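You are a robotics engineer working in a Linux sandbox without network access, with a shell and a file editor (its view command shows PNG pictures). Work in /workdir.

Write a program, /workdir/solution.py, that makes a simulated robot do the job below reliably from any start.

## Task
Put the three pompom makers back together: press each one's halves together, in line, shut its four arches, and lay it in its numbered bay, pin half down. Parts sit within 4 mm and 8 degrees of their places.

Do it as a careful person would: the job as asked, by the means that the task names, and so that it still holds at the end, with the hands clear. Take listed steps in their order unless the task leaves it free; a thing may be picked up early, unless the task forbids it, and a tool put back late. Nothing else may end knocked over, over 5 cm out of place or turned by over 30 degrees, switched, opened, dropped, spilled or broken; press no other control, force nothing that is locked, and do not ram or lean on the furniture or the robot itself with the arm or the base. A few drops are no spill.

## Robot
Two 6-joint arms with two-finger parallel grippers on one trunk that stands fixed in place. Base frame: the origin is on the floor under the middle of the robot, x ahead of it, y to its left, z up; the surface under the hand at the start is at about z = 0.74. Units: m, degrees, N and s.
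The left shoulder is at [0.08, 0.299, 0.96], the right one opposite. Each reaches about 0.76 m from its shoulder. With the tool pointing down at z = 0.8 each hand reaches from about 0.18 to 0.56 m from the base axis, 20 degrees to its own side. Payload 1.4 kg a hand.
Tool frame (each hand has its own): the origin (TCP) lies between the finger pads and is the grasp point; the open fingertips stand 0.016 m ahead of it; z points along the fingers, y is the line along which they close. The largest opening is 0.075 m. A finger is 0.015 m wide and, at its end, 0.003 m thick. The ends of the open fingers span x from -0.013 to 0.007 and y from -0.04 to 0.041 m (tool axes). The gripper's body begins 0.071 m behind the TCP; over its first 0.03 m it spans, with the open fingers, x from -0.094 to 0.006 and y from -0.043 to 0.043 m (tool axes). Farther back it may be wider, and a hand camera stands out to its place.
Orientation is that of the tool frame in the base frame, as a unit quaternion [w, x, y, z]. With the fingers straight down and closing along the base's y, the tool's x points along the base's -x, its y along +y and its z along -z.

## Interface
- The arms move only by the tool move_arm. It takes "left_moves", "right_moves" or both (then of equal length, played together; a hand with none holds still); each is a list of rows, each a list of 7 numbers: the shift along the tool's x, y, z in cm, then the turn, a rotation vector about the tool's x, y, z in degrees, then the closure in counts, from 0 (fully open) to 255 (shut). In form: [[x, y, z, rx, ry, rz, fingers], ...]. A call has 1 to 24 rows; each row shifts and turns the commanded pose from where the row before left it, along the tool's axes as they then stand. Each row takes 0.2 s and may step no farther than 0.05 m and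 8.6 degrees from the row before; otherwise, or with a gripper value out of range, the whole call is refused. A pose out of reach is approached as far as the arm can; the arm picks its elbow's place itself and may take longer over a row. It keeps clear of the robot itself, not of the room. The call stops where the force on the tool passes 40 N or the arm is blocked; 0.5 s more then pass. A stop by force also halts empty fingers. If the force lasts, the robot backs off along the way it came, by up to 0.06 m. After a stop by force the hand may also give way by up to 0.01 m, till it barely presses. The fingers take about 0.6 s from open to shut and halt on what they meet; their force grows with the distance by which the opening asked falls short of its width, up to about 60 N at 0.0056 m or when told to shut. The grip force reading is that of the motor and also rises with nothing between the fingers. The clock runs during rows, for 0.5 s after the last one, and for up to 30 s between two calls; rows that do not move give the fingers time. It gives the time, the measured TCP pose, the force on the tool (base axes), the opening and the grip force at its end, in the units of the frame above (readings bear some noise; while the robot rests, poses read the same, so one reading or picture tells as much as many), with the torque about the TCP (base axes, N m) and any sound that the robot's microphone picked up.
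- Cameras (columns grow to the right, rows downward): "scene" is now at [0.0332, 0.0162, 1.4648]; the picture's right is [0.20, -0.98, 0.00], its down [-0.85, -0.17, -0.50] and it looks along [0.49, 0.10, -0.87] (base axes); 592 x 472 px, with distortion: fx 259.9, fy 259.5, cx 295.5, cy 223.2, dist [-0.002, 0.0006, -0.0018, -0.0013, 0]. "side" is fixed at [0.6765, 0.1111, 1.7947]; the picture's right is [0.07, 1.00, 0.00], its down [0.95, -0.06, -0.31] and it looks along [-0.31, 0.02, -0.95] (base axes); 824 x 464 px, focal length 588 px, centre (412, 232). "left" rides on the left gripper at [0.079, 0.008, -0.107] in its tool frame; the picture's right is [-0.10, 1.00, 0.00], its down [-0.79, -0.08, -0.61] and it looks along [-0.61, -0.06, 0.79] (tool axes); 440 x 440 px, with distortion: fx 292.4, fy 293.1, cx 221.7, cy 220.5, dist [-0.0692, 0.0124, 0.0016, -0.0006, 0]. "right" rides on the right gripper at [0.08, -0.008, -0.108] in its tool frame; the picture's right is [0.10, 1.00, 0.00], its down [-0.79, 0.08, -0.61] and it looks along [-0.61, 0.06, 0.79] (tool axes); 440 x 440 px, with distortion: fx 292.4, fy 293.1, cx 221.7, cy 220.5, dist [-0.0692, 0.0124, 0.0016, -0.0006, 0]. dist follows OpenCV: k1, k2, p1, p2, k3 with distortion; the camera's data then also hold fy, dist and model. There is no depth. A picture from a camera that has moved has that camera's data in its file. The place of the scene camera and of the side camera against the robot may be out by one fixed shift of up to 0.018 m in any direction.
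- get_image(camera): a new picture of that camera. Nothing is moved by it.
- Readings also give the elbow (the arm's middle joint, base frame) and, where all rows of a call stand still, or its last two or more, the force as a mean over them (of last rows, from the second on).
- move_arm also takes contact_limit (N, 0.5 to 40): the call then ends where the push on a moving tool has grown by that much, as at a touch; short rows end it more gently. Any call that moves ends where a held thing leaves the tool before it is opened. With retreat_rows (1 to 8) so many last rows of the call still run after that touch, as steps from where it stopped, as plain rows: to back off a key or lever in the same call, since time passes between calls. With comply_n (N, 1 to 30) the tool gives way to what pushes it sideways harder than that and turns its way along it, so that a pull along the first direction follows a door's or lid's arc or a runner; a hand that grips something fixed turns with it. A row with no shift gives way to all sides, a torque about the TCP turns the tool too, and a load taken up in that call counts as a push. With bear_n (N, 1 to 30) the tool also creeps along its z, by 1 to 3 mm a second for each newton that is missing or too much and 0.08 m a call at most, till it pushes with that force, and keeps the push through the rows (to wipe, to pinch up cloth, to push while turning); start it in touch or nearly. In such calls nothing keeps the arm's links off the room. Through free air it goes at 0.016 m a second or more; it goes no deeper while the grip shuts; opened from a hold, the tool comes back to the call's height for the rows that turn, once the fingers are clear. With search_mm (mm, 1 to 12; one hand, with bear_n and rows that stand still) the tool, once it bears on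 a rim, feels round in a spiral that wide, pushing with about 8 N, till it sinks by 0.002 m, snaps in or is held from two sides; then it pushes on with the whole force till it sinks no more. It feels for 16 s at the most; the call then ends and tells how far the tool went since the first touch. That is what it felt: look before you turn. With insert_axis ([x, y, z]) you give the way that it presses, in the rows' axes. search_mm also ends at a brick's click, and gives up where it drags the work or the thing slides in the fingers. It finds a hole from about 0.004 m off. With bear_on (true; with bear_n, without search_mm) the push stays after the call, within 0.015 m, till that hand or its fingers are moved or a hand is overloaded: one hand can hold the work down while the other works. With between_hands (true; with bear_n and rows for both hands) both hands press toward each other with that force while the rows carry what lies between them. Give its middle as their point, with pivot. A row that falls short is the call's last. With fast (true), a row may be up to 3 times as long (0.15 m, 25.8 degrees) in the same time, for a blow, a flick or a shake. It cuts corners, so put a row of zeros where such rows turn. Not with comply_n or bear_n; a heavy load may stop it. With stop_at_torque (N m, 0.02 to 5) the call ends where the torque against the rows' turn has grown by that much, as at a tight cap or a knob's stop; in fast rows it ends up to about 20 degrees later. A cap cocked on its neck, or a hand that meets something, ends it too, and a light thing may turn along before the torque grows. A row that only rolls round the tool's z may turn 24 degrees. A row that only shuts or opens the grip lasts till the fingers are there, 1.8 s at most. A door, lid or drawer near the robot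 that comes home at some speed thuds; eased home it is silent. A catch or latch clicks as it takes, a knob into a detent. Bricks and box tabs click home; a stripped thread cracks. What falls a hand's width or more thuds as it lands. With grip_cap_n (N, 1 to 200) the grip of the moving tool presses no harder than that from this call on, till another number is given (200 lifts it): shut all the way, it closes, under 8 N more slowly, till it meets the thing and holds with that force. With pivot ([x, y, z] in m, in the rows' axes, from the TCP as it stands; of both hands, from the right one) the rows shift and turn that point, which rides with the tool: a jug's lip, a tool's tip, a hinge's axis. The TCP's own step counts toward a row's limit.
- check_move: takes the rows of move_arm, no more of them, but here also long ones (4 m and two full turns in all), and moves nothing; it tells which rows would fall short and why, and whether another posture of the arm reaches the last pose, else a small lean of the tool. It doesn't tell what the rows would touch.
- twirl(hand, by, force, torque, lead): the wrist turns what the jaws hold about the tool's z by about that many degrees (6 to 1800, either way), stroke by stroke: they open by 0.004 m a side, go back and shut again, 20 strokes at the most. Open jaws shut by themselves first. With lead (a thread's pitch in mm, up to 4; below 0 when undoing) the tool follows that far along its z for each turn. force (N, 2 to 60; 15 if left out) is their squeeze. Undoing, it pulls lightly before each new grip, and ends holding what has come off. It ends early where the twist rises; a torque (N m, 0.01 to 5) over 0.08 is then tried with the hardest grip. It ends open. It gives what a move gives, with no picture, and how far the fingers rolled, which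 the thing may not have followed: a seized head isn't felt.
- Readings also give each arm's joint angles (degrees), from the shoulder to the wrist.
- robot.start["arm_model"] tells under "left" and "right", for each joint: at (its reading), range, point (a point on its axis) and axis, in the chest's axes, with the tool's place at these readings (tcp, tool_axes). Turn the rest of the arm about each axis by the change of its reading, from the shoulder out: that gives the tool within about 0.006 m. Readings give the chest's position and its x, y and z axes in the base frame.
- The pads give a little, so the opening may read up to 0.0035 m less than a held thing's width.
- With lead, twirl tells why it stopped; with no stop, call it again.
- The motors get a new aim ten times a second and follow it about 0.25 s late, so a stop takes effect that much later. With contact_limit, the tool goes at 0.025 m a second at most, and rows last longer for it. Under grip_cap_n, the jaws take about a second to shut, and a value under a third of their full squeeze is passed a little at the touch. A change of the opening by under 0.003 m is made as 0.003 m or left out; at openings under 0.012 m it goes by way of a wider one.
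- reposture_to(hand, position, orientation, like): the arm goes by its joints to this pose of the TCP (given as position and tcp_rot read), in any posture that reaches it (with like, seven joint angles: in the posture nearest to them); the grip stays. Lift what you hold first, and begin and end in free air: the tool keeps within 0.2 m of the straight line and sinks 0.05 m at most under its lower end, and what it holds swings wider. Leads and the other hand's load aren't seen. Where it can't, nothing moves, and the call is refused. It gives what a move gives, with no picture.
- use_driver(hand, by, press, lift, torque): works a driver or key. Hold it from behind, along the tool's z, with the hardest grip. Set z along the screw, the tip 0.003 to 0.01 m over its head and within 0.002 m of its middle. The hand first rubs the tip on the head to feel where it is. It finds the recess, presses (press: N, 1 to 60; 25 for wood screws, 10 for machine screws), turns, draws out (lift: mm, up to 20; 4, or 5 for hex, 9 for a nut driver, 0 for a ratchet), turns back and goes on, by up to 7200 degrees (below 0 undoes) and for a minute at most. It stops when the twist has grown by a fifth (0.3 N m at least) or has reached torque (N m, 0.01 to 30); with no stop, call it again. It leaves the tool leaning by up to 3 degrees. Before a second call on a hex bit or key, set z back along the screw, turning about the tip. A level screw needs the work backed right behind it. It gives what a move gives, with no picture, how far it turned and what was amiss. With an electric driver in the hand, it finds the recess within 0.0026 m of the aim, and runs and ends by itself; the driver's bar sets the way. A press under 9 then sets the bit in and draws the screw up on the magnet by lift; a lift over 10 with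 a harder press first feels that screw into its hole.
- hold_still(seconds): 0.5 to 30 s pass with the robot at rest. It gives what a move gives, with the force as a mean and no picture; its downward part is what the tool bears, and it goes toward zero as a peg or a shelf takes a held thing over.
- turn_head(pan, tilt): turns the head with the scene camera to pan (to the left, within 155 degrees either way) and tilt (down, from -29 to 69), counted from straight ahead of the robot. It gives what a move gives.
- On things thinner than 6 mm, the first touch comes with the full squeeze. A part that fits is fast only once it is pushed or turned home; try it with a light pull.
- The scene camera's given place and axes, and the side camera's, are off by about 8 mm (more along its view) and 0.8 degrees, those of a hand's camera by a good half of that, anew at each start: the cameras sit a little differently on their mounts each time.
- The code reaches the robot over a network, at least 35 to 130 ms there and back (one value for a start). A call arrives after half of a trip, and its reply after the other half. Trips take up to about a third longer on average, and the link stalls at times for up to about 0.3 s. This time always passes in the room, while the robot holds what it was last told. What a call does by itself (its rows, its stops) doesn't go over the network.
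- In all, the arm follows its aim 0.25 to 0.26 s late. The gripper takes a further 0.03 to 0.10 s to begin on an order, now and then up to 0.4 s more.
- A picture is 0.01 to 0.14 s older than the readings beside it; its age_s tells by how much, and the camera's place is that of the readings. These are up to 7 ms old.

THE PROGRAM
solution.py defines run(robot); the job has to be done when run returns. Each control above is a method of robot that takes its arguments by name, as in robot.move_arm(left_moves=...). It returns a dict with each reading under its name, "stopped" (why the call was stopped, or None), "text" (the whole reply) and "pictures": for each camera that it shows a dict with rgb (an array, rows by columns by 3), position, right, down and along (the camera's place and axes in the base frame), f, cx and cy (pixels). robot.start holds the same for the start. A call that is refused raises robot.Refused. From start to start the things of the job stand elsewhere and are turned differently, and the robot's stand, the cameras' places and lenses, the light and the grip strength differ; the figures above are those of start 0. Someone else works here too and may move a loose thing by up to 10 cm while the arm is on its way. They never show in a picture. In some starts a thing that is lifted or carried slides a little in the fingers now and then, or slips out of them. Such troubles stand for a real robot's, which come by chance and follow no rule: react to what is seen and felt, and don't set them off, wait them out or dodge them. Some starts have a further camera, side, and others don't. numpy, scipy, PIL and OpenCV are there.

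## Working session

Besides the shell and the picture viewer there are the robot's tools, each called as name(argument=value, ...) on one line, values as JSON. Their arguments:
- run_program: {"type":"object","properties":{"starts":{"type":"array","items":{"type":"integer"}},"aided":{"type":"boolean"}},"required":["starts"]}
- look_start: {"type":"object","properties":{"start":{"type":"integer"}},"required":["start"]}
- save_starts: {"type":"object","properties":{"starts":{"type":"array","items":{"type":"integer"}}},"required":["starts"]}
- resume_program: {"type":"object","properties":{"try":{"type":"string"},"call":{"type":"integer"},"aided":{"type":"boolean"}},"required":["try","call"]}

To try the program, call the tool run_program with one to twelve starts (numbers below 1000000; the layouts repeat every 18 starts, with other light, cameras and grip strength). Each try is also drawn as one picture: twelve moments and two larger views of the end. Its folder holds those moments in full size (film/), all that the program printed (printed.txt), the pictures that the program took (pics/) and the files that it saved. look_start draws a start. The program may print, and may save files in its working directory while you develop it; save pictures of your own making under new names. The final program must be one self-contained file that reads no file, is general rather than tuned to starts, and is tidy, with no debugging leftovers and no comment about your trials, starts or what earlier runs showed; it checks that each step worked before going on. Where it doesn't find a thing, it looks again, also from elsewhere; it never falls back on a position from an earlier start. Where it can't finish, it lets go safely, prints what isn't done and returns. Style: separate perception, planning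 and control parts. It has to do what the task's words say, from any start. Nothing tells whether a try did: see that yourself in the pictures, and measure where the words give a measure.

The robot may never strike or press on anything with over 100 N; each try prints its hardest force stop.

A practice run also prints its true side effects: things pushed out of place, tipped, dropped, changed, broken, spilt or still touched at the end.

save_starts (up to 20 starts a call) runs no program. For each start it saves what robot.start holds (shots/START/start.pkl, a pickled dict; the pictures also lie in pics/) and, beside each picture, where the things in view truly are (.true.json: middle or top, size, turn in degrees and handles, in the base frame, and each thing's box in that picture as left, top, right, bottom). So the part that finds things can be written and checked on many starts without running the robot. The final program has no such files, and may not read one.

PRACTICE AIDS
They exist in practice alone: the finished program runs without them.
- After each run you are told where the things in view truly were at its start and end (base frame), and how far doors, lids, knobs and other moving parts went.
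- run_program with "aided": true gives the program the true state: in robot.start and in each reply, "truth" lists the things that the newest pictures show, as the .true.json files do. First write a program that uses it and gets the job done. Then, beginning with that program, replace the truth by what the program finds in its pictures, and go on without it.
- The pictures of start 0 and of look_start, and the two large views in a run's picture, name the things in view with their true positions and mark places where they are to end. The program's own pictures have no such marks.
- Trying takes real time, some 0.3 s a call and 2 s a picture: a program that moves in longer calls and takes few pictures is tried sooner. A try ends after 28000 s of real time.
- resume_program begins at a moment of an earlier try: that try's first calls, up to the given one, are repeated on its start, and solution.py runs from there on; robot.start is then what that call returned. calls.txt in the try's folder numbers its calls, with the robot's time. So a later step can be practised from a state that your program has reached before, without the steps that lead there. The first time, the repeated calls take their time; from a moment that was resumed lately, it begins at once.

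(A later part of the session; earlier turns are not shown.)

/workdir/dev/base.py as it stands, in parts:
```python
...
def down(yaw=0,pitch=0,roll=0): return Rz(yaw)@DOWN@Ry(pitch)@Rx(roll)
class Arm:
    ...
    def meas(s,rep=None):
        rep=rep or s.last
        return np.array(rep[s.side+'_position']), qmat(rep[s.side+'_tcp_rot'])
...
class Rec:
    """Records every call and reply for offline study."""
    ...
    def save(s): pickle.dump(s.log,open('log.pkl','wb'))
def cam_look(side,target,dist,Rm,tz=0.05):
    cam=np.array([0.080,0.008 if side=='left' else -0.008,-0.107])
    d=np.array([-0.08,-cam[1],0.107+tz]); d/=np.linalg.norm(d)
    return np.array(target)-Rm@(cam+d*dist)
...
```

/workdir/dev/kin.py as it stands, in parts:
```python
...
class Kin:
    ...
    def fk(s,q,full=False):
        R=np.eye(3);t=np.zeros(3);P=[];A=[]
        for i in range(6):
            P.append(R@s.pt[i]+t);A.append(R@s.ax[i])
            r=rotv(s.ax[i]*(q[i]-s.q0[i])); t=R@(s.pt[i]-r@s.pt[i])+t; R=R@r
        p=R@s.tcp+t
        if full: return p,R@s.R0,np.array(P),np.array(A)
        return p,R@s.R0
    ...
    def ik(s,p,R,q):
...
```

run_program(starts=[0])

```text
start 0: the program ran to its end; ended at 204 s after 242 calls; force stops 0; side effects: none; picture: runs/005_start0/film.png
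truly, at the start (base frame, m): pin half middle [0.386, 0.203, 0.762], turned 8.0 degrees; pin half middle [0.441, 0.498, 0.762], turned -133.0 degrees; pin half middle [0.45, 0.344, 0.762], turned -1.0 degrees; socket half middle [0.346, -0.232, 0.757], turned 98.0 degrees; socket half middle [0.332, 0.008, 0.757], turned -83.0 degrees; socket half middle [0.477, -0.17, 0.757], turned -42.0 degrees; teal first upper arch middle [0.341, -0.057, 0.754], turned to 168.0 degrees (shut 0.0, open 180.0); teal second upper arch middle [0.322, 0.073, 0.754], turned to 170.0 degrees (shut 0.0, open 180.0); white first upper arch middle [0.339, -0.177, 0.754], turned to 166.0 degrees (shut 0.0, open 180.0); blue second upper arch middle [0.419, -0.121, 0.754], turned to 169.0 degrees (shut 0.0, open 180.0); work board middle [0.436, 0.07, 0.744], turned -90.0 degrees; white second lower arch middle [0.331, 0.196, 0.76], turned to 168.0 degrees (shut 0.0, open 180.0); blue second lower arch middle [0.374, 0.343, 0.761], turned to 170.0 degrees (shut 0.0, open 180.0); white first lower arch middle [0.44, 0.212, 0.76], turned to 172.0 degrees (shut 0.0, open 180.0); teal first lower arch middle [0.397, 0.449, 0.76], turned to 170.0 degrees (shut 0.0, open 180.0); maker holder middle [0.53, 0.067, 0.759], turned -90.0 degrees
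truly, at the end (base frame, m): pin half middle [0.386, 0.203, 0.762], turned 8.0 degrees; pin half middle [0.441, 0.498, 0.762], turned -133.0 degrees; pin half middle [0.45, 0.344, 0.762], turned -1.0 degrees; socket half middle [0.346, -0.232, 0.757], turned 98.0 degrees; socket half middle [0.332, 0.008, 0.757], turned -83.0 degrees; socket half middle [0.477, -0.17, 0.757], turned -42.0 degrees; teal first upper arch middle [0.341, -0.057, 0.754], turned to 168.0 degrees (shut 0.0, open 180.0); teal second upper arch middle [0.322, 0.073, 0.754], turned to 170.0 degrees (shut 0.0, open 180.0); work board middle [0.436, 0.07, 0.744], turned -90.0 degrees; blue second upper arch middle [0.419, -0.121, 0.754], turned to 169.0 degrees (shut 0.0, open 180.0); white first upper arch middle [0.339, -0.177, 0.754], turned to 166.0 degrees (shut 0.0, open 180.0); maker holder middle [0.53, 0.067, 0.759], turned -90.0 degrees; white second lower arch middle [0.331, 0.196, 0.76], turned to 168.0 degrees (shut 0.0, open 180.0); white first lower arch middle [0.44, 0.212, 0.76], turned to 172.0 degrees (shut 0.0, open 180.0); blue first upper arch middle [0.536, -0.218, 0.754], turned to 170.0 degrees (shut 0.0, open 180.0); white second upper arch middle [0.355, -0.286, 0.754], turned to 171.0 degrees (shut 0.0, open 180.0)
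truly, parts that move: teal first upper arch turns from 0 (shut) to 180 (open) degrees: 168 at the start, 168 to 168 on the way, 168 at the end; teal second upper arch turns from 0 (shut) to 180 (open) degrees: 170 at the start, 170 to 170 on the way, 170 at the end; white first upper arch turns from 0 (shut) to 180 (open) degrees: 166 at the start, 166 to 166 on the way, 166 at the end; blue second upper arch turns from 0 (shut) to 180 (open) degrees: 169 at the start, 169 to 169 on the way, 169 at the end; white second lower arch turns from 0 (shut) to 180 (open) degrees: 168 at the start, 168 to 168 on the way, 168 at the end; blue second lower arch turns from 0 (shut) to 180 (open) degrees: 170 at the start, 170 to 170 on the way, 170 at the end; white first lower arch turns from 0 (shut) to 180 (open) degrees: 172 at the start, 172 to 172 on the way, 172 at the end; teal first lower arch turns from 0 (shut) to 180 (open) degrees: 170 at the start, 170 to 170 on the way, 170 at the end
right cmd [ 0.36 -0.02  0.82] err mm [-5.9  0.7  4.5] rot err [ 0.0542  0.6951 -0.13  ] F [-5.4, -3.7, 0.8] gap 0.0749 None t 1.6 []
```

```bash
cd /workdir; python3 -c "import matplotlib; print(matplotlib.__version__)"; python3 - <<'E'
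import pickle,numpy as np
np.set_printoptions(precision=2,suppress=True,linewidth=200)
o=pickle.load(open('runs/005_start0/fr.pkl','rb'))
c=np.degrees([x[0] for x in o]); m=np.degrees([x[1] for x in o]); a=np.array([x[2] for x in o])[:,[0,1,3,4,5,6]]
print(c[0],m[0],a[0])
for j in range(6):
    s=slice(1+40*j,41+40*j)
    print('joint',j)
    print(' cmd ',c[s,j]-c[0,j]); print(' meas',m[s,j]-c[0,j]); print(' read',a[s,j]-c[0,j])
    print(' others range',np.ptp(m[s],axis=0))
E
```

```text
[39.96 45.96 77.07 56.97 90.   29.96] [40.35 45.09 77.66 57.66 89.57 30.59] [40.3 45.  77.7 57.6 89.5 30.5]
joint 0
 cmd  [ 0.15  0.3   0.45  0.6   0.75  0.9   1.05  1.2   1.35  1.5   1.35  1.2   1.05  0.9   0.75  0.6   0.45  0.3   0.15  0.   -0.15 -0.3  -0.45 -0.6  -0.75 -0.9  -1.05 -1.2  -1.35 -1.5  -1.35 -1.2  -1.05
 -0.9  -0.75 -0.6  -0.45 -0.3  -0.15  0.  ]
 meas [ 0.42  0.43  0.55  0.72  0.64  0.72  0.91  0.92  1.12  1.28  1.28  1.07  1.21  0.98  1.01  1.    0.9   0.7   0.54  0.45  0.28  0.02 -0.05 -0.17 -0.39 -0.53 -0.59 -1.   -1.13 -1.22 -1.2  -1.21 -1.11
 -0.96 -0.93 -0.91 -0.88 -0.68 -0.68 -0.45]
 read [ 0.44  0.44  0.54  0.64  0.64  0.74  0.84  0.94  1.14  1.24  1.24  1.04  1.14  1.04  0.94  0.94  0.84  0.74  0.54  0.44  0.24  0.04 -0.06 -0.16 -0.36 -0.46 -0.56 -0.96 -1.16 -1.26 -1.26 -1.16 -1.06
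 -0.96 -0.96 -0.86 -0.86 -0.66 -0.66 -0.46]
 others range [2.5  0.61 0.73 0.99 0.25 0.56]
joint 1
 cmd  [ 0.15  0.3   0.45  0.6   0.75  0.9   1.05  1.2   1.35  1.5   1.35  1.2   1.05  0.9   0.75  0.6   0.45  0.3   0.15  0.   -0.15 -0.3  -0.45 -0.6  -0.75 -0.9  -1.05 -1.2  -1.35 -1.5  -1.35 -1.2  -1.05
 -0.9  -0.75 -0.6  -0.45 -0.3  -0.15  0.  ]
 meas [-0.35 -0.18 -0.16 -0.15 -0.19 -0.17  0.19  0.2   0.36  0.9   0.88  0.99  0.93  1.01  0.91  0.94  0.91  0.86  0.77  0.77  0.67  0.65  0.72  0.34  0.3   0.33 -0.08 -0.01 -0.11 -0.37 -0.37 -0.51 -0.49
 -0.47 -0.48 -0.5  -0.52 -0.42 -0.5  -0.49]
 read [-0.36 -0.16 -0.16 -0.16 -0.16 -0.16  0.34  0.34  0.34  0.94  0.94  1.04  0.94  1.04  0.94  0.94  0.94  0.94  0.74  0.84  0.64  0.74  0.74  0.34  0.34  0.34 -0.06  0.04 -0.06 -0.36 -0.36 -0.56 -0.46
 -0.46 -0.46 -0.46 -0.46 -0.46 -0.46 -0.46]
 others range [0.2  1.53 0.68 0.6  0.12 0.22]
joint 2
 cmd  [ 0.15  0.3   0.45  0.6   0.75  0.9   1.05  1.2   1.35  1.5   1.35  1.2   1.05  0.9   0.75  0.6   0.45  0.3   0.15  0.   -0.15 -0.3  -0.45 -0.6  -0.75 -0.9  -1.05 -1.2  -1.35 -1.5  -1.35 -1.2  -1.05
 -0.9  -0.75 -0.6  -0.45 -0.3  -0.15  0.  ]
 meas [ 0.42  0.39  0.33  0.43  0.51  0.83  1.11  1.02  1.05  1.16  1.25  1.22  1.32  1.24  1.25  0.95  0.89  0.39  0.42  0.37  0.36  0.35 -0.25 -0.32 -0.37 -0.36 -0.7  -0.61 -0.58 -0.81 -0.86 -0.85 -0.82
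 -0.68 -0.73 -0.59 -0.7  -0.35 -0.31 -0.22]
 read [ 0.33  0.33  0.23  0.33  0.43  0.63  0.93  0.93  1.03  1.33  1.23  1.23  1.23  1.23  1.23  0.83  0.83  0.33  0.33  0.33  0.33  0.33 -0.37 -0.37 -0.47 -0.47 -0.67 -0.67 -0.67 -0.97 -0.87 -0.87 -0.77
 -0.77 -0.77 -0.77 -0.77 -0.37 -0.37 -0.27]
 others range [0.23 0.27 2.17 0.36 0.2  0.2 ]
joint 3
 cmd  [ 0.3  0.6  0.9  1.2  1.5  1.8  2.1  2.4  2.7  3.   2.7  2.4  2.1  1.8  1.5  1.2  0.9  0.6  0.3  0.  -0.3 -0.6 -0.9 -1.2 -1.5 -1.8 -2.1 -2.4 -2.7 -3.  -2.7 -2.4 -2.1 -1.8 -1.5 -1.2 -0.9 -0.6 -0.3
  0. ]
 meas [ 0.04  0.28  0.18  0.43  0.66  1.1   1.67  2.28  2.34  2.3   2.52  2.38  2.33  2.05  2.11  1.85  1.71  1.4   1.04  0.38 -0.12 -0.17 -0.58 -1.11 -1.11 -1.36 -1.57 -1.73 -1.74 -2.67 -3.1  -2.6  -2.63
 -2.58 -2.   -1.89 -1.69 -1.07 -1.05 -0.67]
 read [ 0.03  0.23  0.33  0.43  0.73  1.13  1.63  2.43  2.33  2.33  2.53  2.43  2.43  2.03  2.13  1.93  1.73  1.43  1.13  0.43 -0.17 -0.07 -0.57 -1.07 -1.07 -1.37 -1.57 -1.67 -1.77 -2.87 -3.07 -2.67 -2.67
 -2.47 -1.97 -1.87 -1.67 -0.87 -0.87 -0.67]
 others range [0.21 0.35 0.77 5.62 0.27 0.22]
joint 4
 cmd  [ 0.3  0.6  0.9  1.2  1.5  1.8  2.1  2.4  2.7  3.   2.7  2.4  2.1  1.8  1.5  1.2  0.9  0.6  0.3  0.  -0.3 -0.6 -0.9 -1.2 -1.5 -1.8 -2.1 -2.4 -2.7 -3.  -2.7 -2.4 -2.1 -1.8 -1.5 -1.2 -0.9 -0.6 -0.3
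  0. ]
 meas [-0.06  0.1   0.54  0.61  1.02  1.21  1.78  1.97  2.04  2.77  2.77  2.29  2.36  1.94  1.94  1.62  1.21  0.99  0.64  0.23  0.07 -0.25 -0.67 -0.92 -1.17 -1.49 -1.75 -2.16 -2.32 -2.73 -2.67 -2.67 -2.41
 -2.32 -2.32 -1.68 -1.62 -0.85 -0.85 -0.85]
 read [-0.1  0.   0.6  0.6  1.1  1.2  1.8  2.   2.   2.7  2.7  2.3  2.3  1.9  1.9  1.6  1.3  0.9  0.6  0.3  0.  -0.3 -0.6 -0.9 -1.2 -1.5 -1.8 -2.1 -2.4 -2.7 -2.6 -2.7 -2.4 -2.3 -2.3 -1.6 -1.6 -0.8 -0.8
 -0.8]
 others range [0.35 0.29 0.51 0.45 5.5  0.19]
joint 5
 cmd  [ 0.3  0.6  0.9  1.2  1.5  1.8  2.1  2.4  2.7  3.   2.7  2.4  2.1  1.8  1.5  1.2  0.9  0.6  0.3  0.  -0.3 -0.6 -0.9 -1.2 -1.5 -1.8 -2.1 -2.4 -2.7 -3.  -2.7 -2.4 -2.1 -1.8 -1.5 -1.2 -0.9 -0.6 -0.3
  0. ]
 meas [ 0.04  0.2   0.34  0.86  0.96  1.4   1.41  1.78  1.78  2.37  2.36  2.39  2.13  2.2   2.12  1.68  1.69  1.14  0.69  0.69  0.33 -0.23 -0.23 -0.59 -0.58 -1.18 -1.55 -1.97 -1.96 -2.4  -2.43 -2.47 -2.45
 -2.25 -2.14 -1.69 -1.7  -1.25 -1.25 -0.77]
 read [ 0.04  0.24  0.44  0.84  0.84  1.34  1.34  1.84  1.84  2.34  2.34  2.34  2.14  2.14  2.14  1.64  1.64  1.14  0.64  0.64  0.24 -0.26 -0.26 -0.66 -0.66 -1.06 -1.56 -2.06 -2.06 -2.46 -2.46 -2.46 -2.46
 -2.26 -2.16 -1.66 -1.66 -1.16 -1.16 -0.66]
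 others range [0.16 0.24 0.38 0.27 0.31 4.86]Traceback (most recent call last):
  File "<string>", line 1, in <module>
    import matplotlib; print(matplotlib.__version__)
    ^^^^^^^^^^^^^^^^^
ModuleNotFoundError: No module named 'matplotlib'
```

```bash
cd /workdir; python3 - <<'E'
import pickle,numpy as np,sys
sys.path.insert(0,'dev')
from base import *; from kin import *
np.set_printoptions(precision=2,suppress=True,linewidth=200)
o=pickle.load(open('runs/005_start0/fr.pkl','rb')); log=pickle.load(open('runs/005_start0/log.pkl','rb'))
K=Kin(log[0][2],'right')
for i in list(range(0,45))+list(range(200,241)):
    q,qm,a,t=o[i]; rep=log[i+2][2]
    print(i,round(t,1),np.array(a)[K.IDX]-np.degrees(o[0][0]),(np.array(rep['right_position'])-K.fk(q)[0])*1000,(np.array(rep['right_position'])-K.fk(np.radians(a)[K.IDX])[0])*1000, rep['right_contact_force'],rep['left_position'])
E
```

```text
0 2.5 [ 0.34 -0.96  0.63  0.63 -0.5   0.54] [-5.9  0.8  4.5] [-0.29  0.03 -0.45] [-2.3, -1.8, 0.8] [0.27, 0.2887, 1.0301]
1 3.3 [ 0.44 -0.86  0.53  0.63 -0.5   0.54] [-5.07  0.32  4.2 ] [ 0.06 -0.39 -0.42] [-3.1, -3.5, 1.2] [0.27, 0.2887, 1.0301]
2 4.2 [ 0.44 -0.76  0.53  0.63 -0.5   0.54] [-4.13 -0.17  4.1 ] [0.44 0.06 0.15] [-2.9, -3.0, -0.5] [0.27, 0.2887, 1.0301]
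3 5.0 [ 0.54 -0.76  0.53  0.23 -0.5   0.44] [-3.09  0.35  4.  ] [-0.06 -0.16  0.32] [-2.9, -1.7, 0.5] [0.27, 0.2887, 1.0301]
4 5.8 [ 0.64 -0.76  0.53  0.23 -0.5   0.54] [-3.05  0.57  3.7 ] [-0.25  0.25  0.02] [-1.1, -1.5, 1.0] [0.27, 0.2887, 1.0301]
5 6.7 [ 0.64 -0.46  0.13  0.43 -0.4   0.44] [-1.11 -0.1   3.1 ] [ 0.22  0.19 -0.04] [-2.6, -2.0, -0.5] [0.27, 0.2886, 1.0301]
6 7.5 [ 0.74 -0.46  0.13  0.33 -0.4   0.44] [-0.46 -0.48  3.1 ] [ 0.3  -0.2   0.03] [-1.9, -2.7, 0.6] [0.27, 0.2887, 1.0301]
7 8.3 [ 0.84 -0.46  0.03  0.33 -0.4   0.24] [-0.42 -0.05  3.3 ] [-0.36  0.27 -0.12] [-3.2, -3.0, 0.4] [0.27, 0.2887, 1.0301]
8 9.2 [ 0.94 -0.46  0.03  0.33 -0.4   0.34] [ 0.33 -0.72  3.2 ] [ 0.15 -0.22 -0.22] [-3.6, -3.0, 0.9] [0.27, 0.2887, 1.0301]
9 10.0 [ 1.14 -0.46  0.03  0.33 -0.4   0.34] [ 0.18 -0.39  3.1 ] [ 0.25 -0.14 -0.32] [-2.0, -2.3, 0.3] [0.2699, 0.2887, 1.0301]
10 10.8 [ 1.24 -0.46  0.03  0.33 -0.4   0.34] [ 0.23 -0.36  3.4 ] [ 0.05  0.15 -0.02] [2.0, 0.7, 0.9] [0.2699, 0.2887, 1.0301]
11 11.7 [ 1.24 -0.46  0.03  0.33 -0.4   0.34] [-0.62  0.31  3.3 ] [-0.05  0.05 -0.12] [-1.1, -1.4, -0.3] [0.2699, 0.2887, 1.0301]
12 12.5 [ 1.04 -0.46  0.03  0.33 -0.4   0.24] [-0.07 -0.02  3.2 ] [ 0.24  0.05 -0.22] [-2.2, -0.7, 0.4] [0.2699, 0.2886, 1.0301]
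13 13.3 [ 1.14 -0.36 -0.07  0.33 -0.4   0.24] [-1.62  1.35  3.3 ] [-0.31 -0.08  0.21] [-2.4, -1.6, 0.2] [0.2699, 0.2887, 1.0301]
14 14.2 [ 1.04 -0.46 -0.07  0.33 -0.3   0.34] [-1.46  1.42  3.1 ] [-0.26 -0.28 -0.63] [-0.3, 0.4, -0.1] [0.2699, 0.2886, 1.0301]
15 15.0 [ 0.94 -0.36 -0.07  0.33 -0.3   0.24] [-2.01  2.    3.  ] [-0.4   0.27 -0.05] [-1.6, -0.7, 1.1] [0.2699, 0.2887, 1.0301]
16 16.1 [ 0.94 -0.36 -0.07  0.33 -0.3   0.24] [-2.75  2.67  2.9 ] [-0.4   0.17 -0.15] [-1.7, -0.8, 0.3] [0.2699, 0.2886, 1.03]
17 16.9 [ 0.84 -0.36 -0.07  0.33 -0.3   0.24] [-2.99  2.95  3.1 ] [-0.39  0.18  0.05] [-1.0, 0.1, 0.6] [0.2699, 0.2886, 1.03]
18 17.7 [ 0.74 -0.36 -0.07  0.33 -0.3   0.24] [-2.73  2.93  3.  ] [ 0.11 -0.1  -0.05] [-3.8, -1.2, 0.6] [0.2699, 0.2887, 1.03]
19 18.6 [ 0.54 -0.36 -0.17  0.43 -0.3   0.24] [-2.77  2.82  2.9 ] [-0.29 -0.06 -0.57] [-3.6, -1.1, 0.1] [0.2699, 0.2886, 1.03]
20 19.4 [ 0.44 -0.36 -0.17  0.33 -0.3   0.24] [-3.   3.2  3. ] [-0.61 -0.21 -0.4 ] [-1.8, 0.1, 0.9] [0.2699, 0.2886, 1.03]
21 20.3 [ 0.24 -0.36 -0.17  0.33 -0.3   0.24] [-2.83  3.09  3.4 ] [-0.69 -0.07 -0.  ] [1.2, 2.6, 1.5] [0.2699, 0.2887, 1.03]
22 21.1 [ 0.04 -0.26 -0.17  0.23 -0.3   0.24] [-1.96  2.77  2.6 ] [-0.21 -0.24 -0.05] [-3.0, -1.6, 0.4] [0.2699, 0.2886, 1.03]
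23 21.9 [-0.06 -0.26 -0.17  0.23 -0.3   0.24] [-2.29  3.26  2.7 ] [-0.31 -0.02  0.05] [-0.1, 0.6, -0.1] [0.2699, 0.2886, 1.03]
24 22.8 [-0.16 -0.36 -0.17  0.13 -0.3   0.24] [-1.92  3.76  2.7 ] [-0.2  -0.22 -0.57] [-0.4, 1.2, -1.0] [0.2699, 0.2886, 1.03]
25 23.6 [-0.36 -0.36 -0.07  0.13 -0.2   0.24] [-1.74  2.85  2.6 ] [-0.03 -0.28 -0.28] [1.4, 0.5, 0.6] [0.2699, 0.2886, 1.03]
26 24.4 [-0.46 -0.26 -0.07  0.13 -0.2   0.14] [-1.86  2.85  2.1 ] [ 0.25 -0.33 -0.1 ] [-0.1, 1.1, 0.3] [0.2699, 0.2887, 1.03]
27 25.2 [-0.56 -0.26 -0.07  0.13 -0.2   0.14] [-2.28  3.34  2.2 ] [ 0.07 -0.1   0.  ] [0.5, 1.4, 1.0] [0.2699, 0.2886, 1.03]
28 26.1 [-0.96 -0.26  0.13 -0.07 -0.2   0.14] [-1.2   1.84  2.  ] [ 0.16 -0.1   0.63] [3.7, 3.9, 0.5] [0.2699, 0.2886, 1.03]
29 26.9 [-1.16 -0.26  0.23 -0.07 -0.2   0.14] [-2.01  1.45  1.1 ] [-0.46  0.12  0.08] [-0.2, 1.1, 0.4] [0.2699, 0.2886, 1.03]
30 27.7 [-1.26 -0.26  0.23 -0.07 -0.2   0.14] [-2.23  1.75  1.  ] [-0.44  0.15 -0.02] [0.0, 0.9, 0.1] [0.2699, 0.2886, 1.03]
31 28.5 [-1.26 -0.26  0.23 -0.07 -0.2   0.14] [-1.31  1.05  1.  ] [-0.24  0.25 -0.02] [1.8, 2.5, -0.8] [0.2699, 0.2886, 1.03]
32 29.4 [-1.16 -0.26  0.23 -0.07 -0.2   0.14] [-0.7   0.44  0.8 ] [ 0.14 -0.08 -0.22] [0.5, 0.6, 0.4] [0.2699, 0.2886, 1.03]
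33 30.2 [-1.06 -0.26  0.23 -0.07 -0.2   0.14] [-0.58  0.14  1.  ] [ 0.02 -0.11 -0.02] [1.4, 0.8, 1.3] [0.2699, 0.2886, 1.03]
34 31.1 [-0.96 -0.26  0.23 -0.17 -0.2   0.14] [-0.46  0.25  1.1 ] [-0.43 -0.01  0.15] [0.2, 0.4, -0.4] [0.2699, 0.2886, 1.03]
35 31.9 [-0.96 -0.26  0.23 -0.07 -0.2   0.04] [ 0.06 -0.55  1.  ] [-0.32  0.33 -0.02] [-0.9, -1.0, -0.8] [0.2699, 0.2886, 1.03]
36 32.7 [-0.86 -0.26  0.23 -0.07 -0.2   0.04] [ 0.68 -1.24  1.  ] [ 0.07 -0.1  -0.02] [-0.1, -0.3, -0.1] [0.2699, 0.2886, 1.03]
37 33.5 [-0.86 -0.26  0.23 -0.17 -0.2   0.04] [ 1.21 -1.84  1.1 ] [-0.46 -0.16  0.15] [0.0, -0.6, 0.6] [0.2699, 0.2886, 1.03]
38 34.4 [-0.66 -0.36  0.33 -0.17 -0.3   0.04] [ 1.04 -1.63  1.3 ] [ 0.04 -0.24 -0.02] [0.4, -0.2, 0.0] [0.2699, 0.2886, 1.03]
39 35.2 [-0.66 -0.36  0.33 -0.17 -0.3   0.04] [ 1.67 -2.41  1.2 ] [-0.06 -0.24 -0.12] [0.1, -0.7, 0.7] [0.2699, 0.2886, 1.03]
40 36.1 [-0.46 -0.36  0.33 -0.17 -0.3   0.04] [ 1.7 -2.   1.2] [ 0.21 -0.1  -0.12] [0.2, -1.8, 0.2] [0.2699, 0.2886, 1.03]
41 36.9 [-0.36 -0.36  0.33 -0.17 -0.3   0.04] [ 0.98 -0.96  1.92] [-0.31  0.18 -0.42] [0.8, 0.0, 0.2] [0.2699, 0.2886, 1.03]
42 37.8 [-0.26 -0.16  0.13  0.23 -0.2  -0.06] [ 0.77 -1.33  2.84] [ 0.28  0.01 -0.09] [-2.9, -4.3, -0.2] [0.2699, 0.2886, 1.03]
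43 38.6 [-0.26 -0.16  0.13  0.23 -0.2   0.04] [ 1.15 -0.99  3.96] [0.39 0.04 0.01] [-2.3, -4.2, 0.6] [0.2699, 0.2886, 1.03]
44 39.5 [-0.26 -0.16  0.13  0.13 -0.2   0.04] [ 1.34 -0.74  4.67] [-0.03 -0.23 -0.22] [-2.1, -2.2, 0.7] [0.2699, 0.2886, 1.03]
200 170.9 [-0.06 -0.16  0.03 -0.07 -0.8   0.04] [-0.8  1.7  1.3] [-0.02 -0.11  0.02] [1.7, 2.2, 0.8] [0.2699, 0.2886, 1.03]
201 171.7 [-0.06 -0.16  0.03 -0.07 -0.8   0.04] [-0.76  1.47  1.2 ] [-0.02 -0.11 -0.08] [1.0, 0.9, -0.1] [0.2699, 0.2886, 1.03]
202 172.6 [-0.16 -0.06  0.03  0.03 -0.8   0.24] [-0.42  0.65  1.1 ] [0.32 0.08 0.43] [-4.4, -3.6, 0.8] [0.2699, 0.2886, 1.03]
203 173.4 [-0.06 -0.16  0.03  0.03 -0.7   0.44] [-0.78  1.32  1.1 ] [ 0.07  0.38 -0.21] [-1.3, -1.6, -0.3] [0.2699, 0.2886, 1.03]
204 174.2 [-0.06 -0.16  0.03  0.03 -0.7   0.84] [-0.45  1.19  1.  ] [ 0.42  0.17 -0.31] [-1.4, -0.3, -0.4] [0.2699, 0.2886, 1.03]
205 175.1 [-0.06 -0.16  0.03  0.03 -0.7   0.84] [-0.41  0.96  1.1 ] [ 0.42  0.17 -0.21] [-1.7, -0.7, 0.1] [0.2699, 0.2886, 1.03]
206 175.9 [-0.06 -0.16  0.03 -0.07 -0.7   1.34] [-0.28  1.04  1.1 ] [ 0.26 -0.17 -0.15] [-0.3, -0.3, 0.1] [0.2699, 0.2886, 1.03]
207 176.8 [-0.06 -0.16  0.03 -0.07 -0.7   1.34] [-0.35  0.81  1.  ] [ 0.16 -0.17 -0.25] [-0.6, -0.3, 0.8] [0.2699, 0.2886, 1.03]
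208 177.6 [-0.06 -0.16  0.03  0.03 -0.7   1.84] [-0.52  0.98  1.3 ] [ 0.33  0.11 -0.02] [-0.8, -0.1, 0.1] [0.2699, 0.2886, 1.03]
209 178.5 [-0.06 -0.16  0.03  0.03 -0.7   1.84] [-0.49  0.75  1.3 ] [ 0.33  0.11 -0.02] [-0.4, -0.2, -0.3] [0.2699, 0.2886, 1.03]
210 179.3 [-0.06 -0.16  0.03  0.03 -0.7   2.34] [-0.66  0.92  1.3 ] [ 0.19  0.13 -0.02] [0.1, -0.3, -0.7] [0.2699, 0.2886, 1.03]
211 180.1 [-0.06 -0.16  0.03  0.03 -0.7   2.34] [-0.49  0.85  1.3 ] [ 0.39 -0.17 -0.02] [-1.3, -1.0, 0.0] [0.2699, 0.2886, 1.03]
212 180.9 [-0.06 -0.16  0.03  0.03 -0.7   2.34] [-0.72  1.28  1.3 ] [ 0.19  0.03 -0.02] [-0.2, -0.8, 0.3] [0.2699, 0.2886, 1.03]
213 181.8 [-0.06 -0.06 -0.07  0.03 -0.7   2.14] [-0.65  1.31  1.1 ] [ 0.02 -0.22  0.11] [-3.9, -2.3, 0.5] [0.2699, 0.2886, 1.03]
214 182.6 [-0.16 -0.16  0.03  0.03 -0.7   2.14] [-0.48  1.44  1.3 ] [-0.03  0.41 -0.02] [-0.3, 0.8, 1.4] [0.2699, 0.2886, 1.03]
215 183.5 [-0.06 -0.16  0.03 -0.07 -0.7   2.14] [-0.51  1.56  1.2 ] [ 0.14 -0.48 -0.06] [-0.7, -0.8, -0.2] [0.2699, 0.2886, 1.03]
216 184.3 [-0.06 -0.16  0.03  0.03 -0.7   1.64] [-0.65  1.59  1.2 ] [ 0.31 -0.03 -0.12] [-1.1, -1.1, 0.1] [0.2699, 0.2886, 1.03]
217 185.2 [-0.06 -0.16  0.03  0.03 -0.7   1.64] [-0.68  1.92  1.2 ] [ 0.31  0.07 -0.12] [-0.4, -0.4, 0.0] [0.2699, 0.2886, 1.03]
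218 186.0 [-0.06 -0.16  0.03  0.03 -0.7   1.14] [-0.72  1.85  1.2 ] [ 0.25  0.15 -0.11] [0.5, -0.4, -0.3] [0.2699, 0.2886, 1.03]
219 186.8 [-0.06 -0.16  0.03  0.03 -0.7   0.64] [-0.76  1.77  1.1 ] [ 0.19  0.22 -0.21] [0.4, 0.5, -0.6] [0.2699, 0.2886, 1.03]
220 187.7 [-0.06 -0.16  0.03  0.03 -0.7   0.64] [-0.8  2.   1.1] [ 0.19  0.22 -0.21] [-0.9, -0.5, 0.5] [0.2699, 0.2886, 1.03]
221 188.5 [-0.06 -0.16  0.03  0.03 -0.7   0.24] [-0.94  1.73  1.1 ] [ 0.04  0.03 -0.21] [-0.3, 0.3, 0.2] [0.2699, 0.2886, 1.03]
222 189.3 [-0.06 -0.06  0.03  0.03 -0.7  -0.26] [-0.98  1.65  1.1 ] [0.16 0.26 0.48] [-1.4, -0.4, 0.9] [0.2699, 0.2886, 1.03]
223 190.2 [-0.06 -0.06  0.03  0.03 -0.7  -0.26] [-1.03  1.88  1.1 ] [0.16 0.26 0.48] [-1.3, -1.0, -0.7] [0.2699, 0.2886, 1.03]
224 191.1 [-0.06 -0.06 -0.07  0.03 -0.7  -0.66] [-0.87  1.71  1.  ] [-0.13 -0.2   0.03] [-2.1, -2.0, -0.6] [0.2699, 0.2886, 1.03]
225 191.9 [-0.06 -0.06 -0.07  0.03 -0.7  -0.66] [-0.92  2.03  0.9 ] [-0.13 -0.1  -0.07] [-1.6, -1.4, 0.2] [0.2699, 0.2886, 1.03]
226 192.7 [-0.06 -0.06 -0.07  0.03 -0.7  -1.06] [-0.66  2.16  1.2 ] [0.12 0.1  0.24] [-2.0, -1.4, 0.1] [0.2699, 0.2886, 1.03]
227 193.6 [-0.06 -0.06 -0.07  0.03 -0.7  -1.56] [-0.61  1.98  1.2 ] [0.14 0.08 0.24] [-0.1, -0.4, 0.3] [0.2699, 0.2886, 1.03]
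228 194.4 [-0.06 -0.06 -0.07  0.03 -0.7  -2.06] [-0.66  2.11  1.3 ] [0.06 0.35 0.35] [-1.6, 0.4, 0.4] [0.2699, 0.2886, 1.03]
229 195.2 [-0.06 -0.06 -0.07  0.03 -0.7  -2.06] [-0.81  2.33  1.3 ] [-0.04  0.35  0.35] [0.1, -0.2, 0.7] [0.2699, 0.2886, 1.03]
230 196.1 [-0.06 -0.06 -0.07  0.03 -0.6  -2.46] [-0.76  2.26  1.3 ] [-0.19  0.58  0.39] [-1.0, -0.6, 0.4] [0.2699, 0.2886, 1.03]
231 196.9 [-0.16 -0.06 -0.07  0.03 -0.6  -2.46] [0.19 1.33 1.  ] [0.22 0.4  0.09] [-3.7, -3.0, -0.6] [0.2699, 0.2886, 1.03]
232 197.7 [-0.06 -0.16 -0.07  0.03 -0.6  -2.46] [-0.16  1.61  1.2 ] [ 0.13  0.22 -0.39] [0.6, 0.9, 0.1] [0.2699, 0.2886, 1.03]
233 198.6 [-0.06 -0.06 -0.07  0.03 -0.6  -2.46] [-0.01  1.28  1.1 ] [0.41 0.28 0.19] [0.2, 0.6, 0.3] [0.2699, 0.2886, 1.03]
234 199.4 [-0.06 -0.06 -0.07  0.03 -0.6  -2.26] [0.04 1.16 1.1 ] [0.44 0.23 0.19] [-0.4, -0.8, -0.3] [0.2699, 0.2886, 1.03]
235 200.2 [-0.06 -0.06 -0.07  0.03 -0.6  -2.16] [-0.22  0.83  1.1 ] [0.16 0.05 0.19] [-1.1, 0.1, 0.4] [0.2699, 0.2886, 1.03]
236 201.1 [-0.06 -0.06 -0.07  0.03 -0.6  -1.66] [-0.07  0.91  1.1 ] [ 0.34 -0.02  0.18] [-0.5, 0.0, 0.0] [0.2699, 0.2886, 1.03]
237 201.9 [-0.06 -0.06 -0.07  0.03 -0.6  -1.66] [-0.03  0.58  1.1 ] [ 0.34 -0.12  0.18] [-0.4, -0.6, 0.4] [0.2699, 0.2886, 1.03]
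238 202.7 [-0.06 -0.06 -0.07  0.03 -0.6  -1.16] [0.02 0.65 1.1 ] [ 0.42 -0.2   0.18] [0.0, -0.8, -0.4] [0.2699, 0.2886, 1.03]
239 203.6 [-0.06 -0.06 -0.07  0.03 -0.6  -1.16] [0.06 0.43 1.1 ] [ 0.42 -0.2   0.18] [0.2, -0.7, 0.5] [0.2699, 0.2886, 1.03]
240 204.4 [-0.16 -0.06 -0.07  0.03 -0.6  -0.66] [0.  0.7 1.1] [-0.1   0.45  0.17] [0.2, -0.9, -0.1] [0.2699, 0.2886, 1.03]
```

```bash
cd /workdir; cat >> dev/base.py <<'E'
def path_rows(a,poses,g=None):
    rows=[]
    for p,R in poses: rows+=a.rows(p,R,g,n=1)
    return rows
E
cat > solution.py <<'E'
import sys; sys.path.insert(0,'/workdir/dev')
from base import *
from kin import *
np.set_printoptions(precision=2)
def run(robot):
    robot=Rec(robot)
    try: go(robot)
    finally: robot.save()
def go(robot):
    R=Arm(robot,'right'); K=Kin(robot.start,'right')
    P=np.array([0.36,-0.02,0.80]); Rm=down(10)
    q0,_,_=K.ik(P,Rm,K.q0)
    R.go(*K.fk(q0))
    rng=np.random.default_rng(0)
    def play(poses):
        R.last=robot.move_arm(right_moves=path_rows(R,poses)); 
        return (R.meas()[0]-poses[-1][0])*1000, np.array(R.last['right_joint angles'])[K.IDX]-np.degrees(K.ik(*poses[-1],q0)[0])
    qu,_,_=K.ik(P+[0,0,0.02],Rm,q0); print('dq up 20mm',np.degrees(qu-q0))
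    print('A: fixed approach')
    for i in range(8):
        p=P+np.r_[rng.uniform(-.002,.002,2),0]
        q,_,_=K.ik(p,Rm,q0); qu,_,_=K.ik(p+[0,0,0.02],Rm,q0)
        pre=qu+np.radians([1.5,0,0,0,2,2])
        e=play([K.fk(pre),K.fk(pre),K.fk(qu),K.fk((qu+q)/2),K.fk(q)])
        e2=play([(p-[0,0,0.005],Rm)])
        e3=play([(p-[0,0,0.01],Rm)])
        print(*e,'|',*e2,'|',*e3)
    for name,amps in (('B',[1.5,1.5,-1.2,-1.2,1,1,-.8,-.8,.6,.6,-.5,-.5,.4,.4,-.3,-.3,.2,.2,0]),('C',[2,-2,1.8,-1.6,1.4,-1.2,1.1,-1,.9,-.8,.7,-.6,.5,-.4,.3,-.2,0]),('D',[.8,-.8]*10+[.4,0]),('E',[0]*20)):
        print(name)
        for i in range(6):
            p=P+np.r_[rng.uniform(-.002,.002,2),0]
            q,_,_=K.ik(p,Rm,q0)
            pre=q+np.radians(rng.uniform(-2,2,6)*[1,.5,.5,1,1,1])
            e0=play([K.fk(pre),K.fk(pre),K.fk(q)])
            e=play([K.fk(q+np.radians(a)*np.array([.7,1,1,1,1,1])) for a in amps])
            e2=play([(p-[0,0,0.005],Rm)])
            e3=play([(p-[0,0,0.01],Rm)])
            print(e0[0],'->',*e,'|',e2[0],'|',e3[0])
E
```

```text
(no output)
```

run_program(starts=[0])

```text
start 0: the program crashed; ended at 74 s after 51 calls; force stops 0; side effects: none; picture: runs/006_start0/film.png
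truly, at the start (base frame, m): pin half middle [0.386, 0.203, 0.762], turned 8.0 degrees; pin half middle [0.441, 0.498, 0.762], turned -133.0 degrees; pin half middle [0.45, 0.344, 0.762], turned -1.0 degrees; socket half middle [0.346, -0.232, 0.757], turned 98.0 degrees; socket half middle [0.332, 0.008, 0.757], turned -83.0 degrees; socket half middle [0.477, -0.17, 0.757], turned -42.0 degrees; teal first upper arch middle [0.341, -0.057, 0.754], turned to 168.0 degrees (shut 0.0, open 180.0); teal second upper arch middle [0.322, 0.073, 0.754], turned to 170.0 degrees (shut 0.0, open 180.0); white first upper arch middle [0.339, -0.177, 0.754], turned to 166.0 degrees (shut 0.0, open 180.0); blue second upper arch middle [0.419, -0.121, 0.754], turned to 169.0 degrees (shut 0.0, open 180.0); work board middle [0.436, 0.07, 0.744], turned -90.0 degrees; white second lower arch middle [0.331, 0.196, 0.76], turned to 168.0 degrees (shut 0.0, open 180.0); blue second lower arch middle [0.374, 0.343, 0.761], turned to 170.0 degrees (shut 0.0, open 180.0); white first lower arch middle [0.44, 0.212, 0.76], turned to 172.0 degrees (shut 0.0, open 180.0); teal first lower arch middle [0.397, 0.449, 0.76], turned to 170.0 degrees (shut 0.0, open 180.0); maker holder middle [0.53, 0.067, 0.759], turned -90.0 degrees
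truly, at the end (base frame, m): pin half middle [0.386, 0.203, 0.762], turned 8.0 degrees; pin half middle [0.441, 0.498, 0.762], turned -133.0 degrees; pin half middle [0.45, 0.344, 0.762], turned -1.0 degrees; socket half middle [0.346, -0.232, 0.757], turned 98.0 degrees; socket half middle [0.332, 0.008, 0.757], turned -83.0 degrees; socket half middle [0.477, -0.17, 0.757], turned -42.0 degrees; teal first upper arch middle [0.341, -0.057, 0.754], turned to 168.0 degrees (shut 0.0, open 180.0); teal second upper arch middle [0.322, 0.073, 0.754], turned to 170.0 degrees (shut 0.0, open 180.0); work board middle [0.436, 0.07, 0.744], turned -90.0 degrees; blue second upper arch middle [0.419, -0.121, 0.754], turned to 169.0 degrees (shut 0.0, open 180.0); white first upper arch middle [0.339, -0.177, 0.754], turned to 166.0 degrees (shut 0.0, open 180.0); maker holder middle [0.53, 0.067, 0.759], turned -90.0 degrees; white second lower arch middle [0.331, 0.196, 0.76], turned to 168.0 degrees (shut 0.0, open 180.0); white first lower arch middle [0.44, 0.212, 0.76], turned to 172.0 degrees (shut 0.0, open 180.0); blue first upper arch middle [0.536, -0.218, 0.754], turned to 170.0 degrees (shut 0.0, open 180.0); white second upper arch middle [0.355, -0.286, 0.754], turned to 171.0 degrees (shut 0.0, open 180.0)
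truly, parts that move: teal first upper arch turns from 0 (shut) to 180 (open) degrees: 168 at the start, 168 to 168 on the way, 168 at the end; teal second upper arch turns from 0 (shut) to 180 (open) degrees: 170 at the start, 170 to 170 on the way, 170 at the end; white first upper arch turns from 0 (shut) to 180 (open) degrees: 166 at the start, 166 to 166 on the way, 166 at the end; blue second upper arch turns from 0 (shut) to 180 (open) degrees: 169 at the start, 169 to 169 on the way, 169 at the end; white second lower arch turns from 0 (shut) to 180 (open) degrees: 168 at the start, 168 to 168 on the way, 168 at the end; blue second lower arch turns from 0 (shut) to 180 (open) degrees: 170 at the start, 170 to 170 on the way, 170 at the end; white first lower arch turns from 0 (shut) to 180 (open) degrees: 172 at the start, 172 to 172 on the way, 172 at the end; teal first lower arch turns from 0 (shut) to 180 (open) degrees: 170 at the start, 170 to 170 on the way, 170 at the end
 0.21  0.3   0.38] | [0.97 2.98 6.5 ] [ 0.28 -0.76 -0.39  0.35  0.3   0.48] | [0.67 2.98 7.5 ] [ 0.28 -1.05 -0.14  0.28  0.3   0.48]
[0.93 3.26 4.5 ] [ 0.28 -0.27 -0.68  0.55  0.3   0.58] | [1.73 3.66 7.4 ] [ 0.28 -0.64 -0.76  0.69  0.3   0.58] | [1.03 3.16 7.1 ] [ 0.28 -0.72 -0.5   0.51  0.3   0.58]
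[1.04 2.29 6.  ] [ 0.14 -0.82 -0.12  0.14  0.1   0.34] | [0.44 1.49 7.  ] [ 0.14 -1.   -0.09  0.48  0.1   0.34] | [0.54 1.99 6.3 ] [ 0.14 -0.88 -0.03  0.31  0.1   0.44]
[1.27 3.57 6.6 ] [ 0.34 -0.57 -0.73  0.6   0.2   0.44] | [1.07 3.57 8.2 ] [ 0.34 -0.74 -0.8   0.84  0.2   0.54] | [1.07 3.47 6.4 ] [ 0.34 -0.63 -0.65  0.67  0.2   0.54]
[-1.32  3.8   3.9 ] [ 0.54 -0.36 -0.35  0.31  0.3   0.54] | [-0.42  4.8   7.1 ] [ 0.54 -0.83 -0.32  0.34  0.3   0.54] | [-0.22  3.9   6.7 ] [ 0.44 -0.92 -0.16  0.27  0.3   0.54]
B
[3.55 0.63 2.2 ] -> [-1.35 -0.27 -0.7 ] [ 0.04  0.04  0.1   0.06 -0.2  -0.06] | [-0.55 -0.07  4.1 ] | [0.55 1.03 5.4 ]
[-2.96 -0.13 -4.8 ] -> [-0.16 -0.73 -1.9 ] [-0.08  0.3   0.03 -0.03 -0.1  -0.08] | [ 0.14 -0.13  2.6 ] | [1.64 1.47 6.2 ]
[-0.34 -3.19 -3.  ] -> [-0.34  0.51 -0.3 ] [ 0.03  0.13 -0.12  0.18 -0.2   0.03] | [0.36 1.31 4.1 ] | [1.96 2.91 6.4 ]
[-3.29  1.51 -1.7 ] -> [-1.99 -0.99 -3.3 ] [ 0.03  0.36  0.21  0.03 -0.1   0.03] | [-0.79 -0.69  1.2 ] | [ 0.91 -0.19  4.5 ]
[-3.64  1.37 -3.9 ] -> [-0.24 -0.23 -0.8 ] [-0.03  0.1   0.04  0.06  0.   -0.03] | [0.66 0.47 3.6 ] | [2.26 2.07 7.6 ]
[ 1.4  -2.09 -1.5 ] -> [-2.9  -2.09 -3.5 ] [ 0.    0.27  0.55 -0.13  0.1   0.1 ] | [-1.2  -0.39  0.8 ] | [1.2  1.31 5.  ]
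C
Traceback (most recent call last):
  File "solution.py", line 7, in run
    try: go(robot)
         ~~^^^^^^^
  File "solution.py", line 35, in go
    e=play([K.fk(q+np.radians(a)*np.array([.7,1,1,1,1,1])) for a in amps])
  File "solution.py", line 16, in play
    R.last=robot.move_arm(right_moves=path_rows(R,poses));
           ~~~~~~~~~~~~~~^^^^^^^^^^^^^^^^^^^^^^^^^^^^^^^^
  File "/workdir/dev/base.py", line 43, in call
    rep=f(**kw); s.log.append((name,kw,rep)); return rep
Refused: row 2 steps farther than a row can; nothing moved
```

```bash
cd /workdir; cat runs/006*/printed.txt
```

```text
right cmd [ 0.36 -0.02  0.8 ] err mm [-6.8  1.1  4.9] rot err [ 0.18  0.59 -0.24] F [-4.9, -2.8, 1.8] gap 0.0749 None t 1.6 []
dq up 20mm [ 0.   -1.73 -1.73  3.45 -0.    0.  ]
A: fixed approach
[1.85 4.62 9.2 ] [ 0.47 -0.95 -0.76  0.61  0.3   0.37] | [1.45 2.52 7.5 ] [ 0.17 -0.82 -0.53  0.55  0.2   0.37] | [1.55 2.72 6.9 ] [ 0.17 -0.81 -0.28  0.38  0.2   0.37]
[2.54 3.73 7.2 ] [ 0.28 -0.71 -0.66  0.37  0.3   0.48] | [1.44 3.03 6.4 ] [ 0.28 -0.79 -0.23  0.21  0.3   0.58] | [1.54 2.73 7.8 ] [ 0.28 -0.98 -0.27  0.44  0.3   0.58]
[-0.35  3.45  6.8 ] [ 0.48 -1.04  0.03  0.11  0.3   0.38] | [-0.15  3.55  6.6 ] [ 0.38 -0.81 -0.34  0.44  0.2   0.38] | [0.15 3.25 6.3 ] [ 0.38 -0.69 -0.49  0.57  0.2   0.38]
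[0.67 3.08 3.2 ] [ 0.38 -0.29 -0.42  0.21  0.3   0.38] | [0.97 2.98 6.5 ] [ 0.28 -0.76 -0.39  0.35  0.3   0.48] | [0.67 2.98 7.5 ] [ 0.28 -1.05 -0.14  0.28  0.3   0.48]
[0.93 3.26 4.5 ] [ 0.28 -0.27 -0.68  0.55  0.3   0.58] | [1.73 3.66 7.4 ] [ 0.28 -0.64 -0.76  0.69  0.3   0.58] | [1.03 3.16 7.1 ] [ 0.28 -0.72 -0.5   0.51  0.3   0.58]
[1.04 2.29 6.  ] [ 0.14 -0.82 -0.12  0.14  0.1   0.34] | [0.44 1.49 7.  ] [ 0.14 -1.   -0.09  0.48  0.1   0.34] | [0.54 1.99 6.3 ] [ 0.14 -0.88 -0.03  0.31  0.1   0.44]
[1.27 3.57 6.6 ] [ 0.34 -0.57 -0.73  0.6   0.2   0.44] | [1.07 3.57 8.2 ] [ 0.34 -0.74 -0.8   0.84  0.2   0.54] | [1.07 3.47 6.4 ] [ 0.34 -0.63 -0.65  0.67  0.2   0.54]
[-1.32  3.8   3.9 ] [ 0.54 -0.36 -0.35  0.31  0.3   0.54] | [-0.42  4.8   7.1 ] [ 0.54 -0.83 -0.32  0.34  0.3   0.54] | [-0.22  3.9   6.7 ] [ 0.44 -0.92 -0.16  0.27  0.3   0.54]
B
[3.55 0.63 2.2 ] -> [-1.35 -0.27 -0.7 ] [ 0.04  0.04  0.1   0.06 -0.2  -0.06] | [-0.55 -0.07  4.1 ] | [0.55 1.03 5.4 ]
[-2.96 -0.13 -4.8 ] -> [-0.16 -0.73 -1.9 ] [-0.08  0.3   0.03 -0.03 -0.1  -0.08] | [ 0.14 -0.13  2.6 ] | [1.64 1.47 6.2 ]
[-0.34 -3.19 -3.  ] -> [-0.34  0.51 -0.3 ] [ 0.03  0.13 -0.12  0.18 -0.2   0.03] | [0.36 1.31 4.1 ] | [1.96 2.91 6.4 ]
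[-3.29  1.51 -1.7 ] -> [-1.99 -0.99 -3.3 ] [ 0.03  0.36  0.21  0.03 -0.1   0.03] | [-0.79 -0.69  1.2 ] | [ 0.91 -0.19  4.5 ]
[-3.64  1.37 -3.9 ] -> [-0.24 -0.23 -0.8 ] [-0.03  0.1   0.04  0.06  0.   -0.03] | [0.66 0.47 3.6 ] | [2.26 2.07 7.6 ]
[ 1.4  -2.09 -1.5 ] -> [-2.9  -2.09 -3.5 ] [ 0.    0.27  0.55 -0.13  0.1   0.1 ] | [-1.2  -0.39  0.8 ] | [1.2  1.31 5.  ]
C
Traceback (most recent call last):
  File "solution.py", line 7, in run
    try: go(robot)
         ~~^^^^^^^
  File "solution.py", line 35, in go
    e=play([K.fk(q+np.radians(a)*np.array([.7,1,1,1,1,1])) for a in amps])
  File "solution.py", line 16, in play
    R.last=robot.move_arm(right_moves=path_rows(R,poses));
           ~~~~~~~~~~~~~~^^^^^^^^^^^^^^^^^^^^^^^^^^^^^^^^
  File "/workdir/dev/base.py", line 43, in call
    rep=f(**kw); s.log.append((name,kw,rep)); return rep
Refused: row 2 steps farther than a row can; nothing moved
```

```bash
cd /workdir; cat > solution.py <<'E'
import sys; sys.path.insert(0,'/workdir/dev')
from base import *
from kin import *
def run(robot):
    robot=Rec(robot)
    try: go(robot)
    finally: robot.save()
def go(robot):
    import io, contextlib
    A={s:Arm(robot,s) for s in ('left','right')}; K={s:Kin(robot.start,s) for s in A}
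    things=[t for t in robot.start['truth'] if t['name'] in('pin half','socket half','maker holder')]
    meta=[]
    A['right'].go([0.25,-0.45,0.95],down(-30))
    for side,names in (('left',('pin half',)),('right',('socket half','maker holder'))):
        a=A[side];k=K[side]; q=k.q0
        for t in things:
            if t['name'] not in names: continue
            c=np.array(t['centre']); 
            az0=np.degrees(np.arctan2(c[1]-(0.3 if side=='left' else -0.3),c[0]-0.06))
            for rel in (0,45,90,135):
                yaw=az0+(t['yaw']+rel-az0+90)%180-90
                for pitch,dist in ((25,0.19),(0,0.18),(-30,0.19),(-50,0.17)):
                    if rel in (45,135) and pitch in (25,-50): continue
                    if t['name']=='maker holder': dist+=0.06
                    Rm=down(yaw,pitch); p=cam_look(side,c,dist,Rm,0.05 if pitch>-40 else 0.0)
                    if pitch==-50: p[2]=max(p[2],0.81)
                    qq,e1,e2=k.ik(p,Rm,q)
                    if e1>1e-4 or e2>1e-3 or (np.minimum(qq-k.lim[:,0],k.lim[:,1]-qq)<0.08).any() or qq[2]<0.4: continue
                    with contextlib.redirect_stdout(io.StringIO()):
                        if np.abs(qq-q).max()>0.8: a.go(a.p+[0,0,0.03])
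                        n=int(np.ceil(np.abs(qq-q).max()/0.06))
                        rows=[]
                        for i in range(1,n+1):
                            pp,RR=k.fk(q+(qq-q)*i/n)
                            if 0<i<n: pp[2]=max(pp[2],0.83)
                            rows+=a.rows(pp,RR)
                        for i in range(0,len(rows),24): a.last=robot.move_arm(**{side+'_moves':rows[i:i+24]})
                    q=qq
                    err=np.linalg.norm(a.meas()[0]-a.p)
                    if err>0.015: print('off',err,a.last['text'][:300]); a.p,a.R=a.meas()
                    robot.get_image(camera=side); meta.append((len(robot.log)-1,side,t))
        a.go(a.p+[0,0,0.1])
        a.go([0.25,0.45 if side=='left' else -0.45,0.95],down(30 if side=='left' else -30))
    pickle.dump(meta,open('meta.pkl','wb')); print(len(meta))
E
```

```text
(no output)
```

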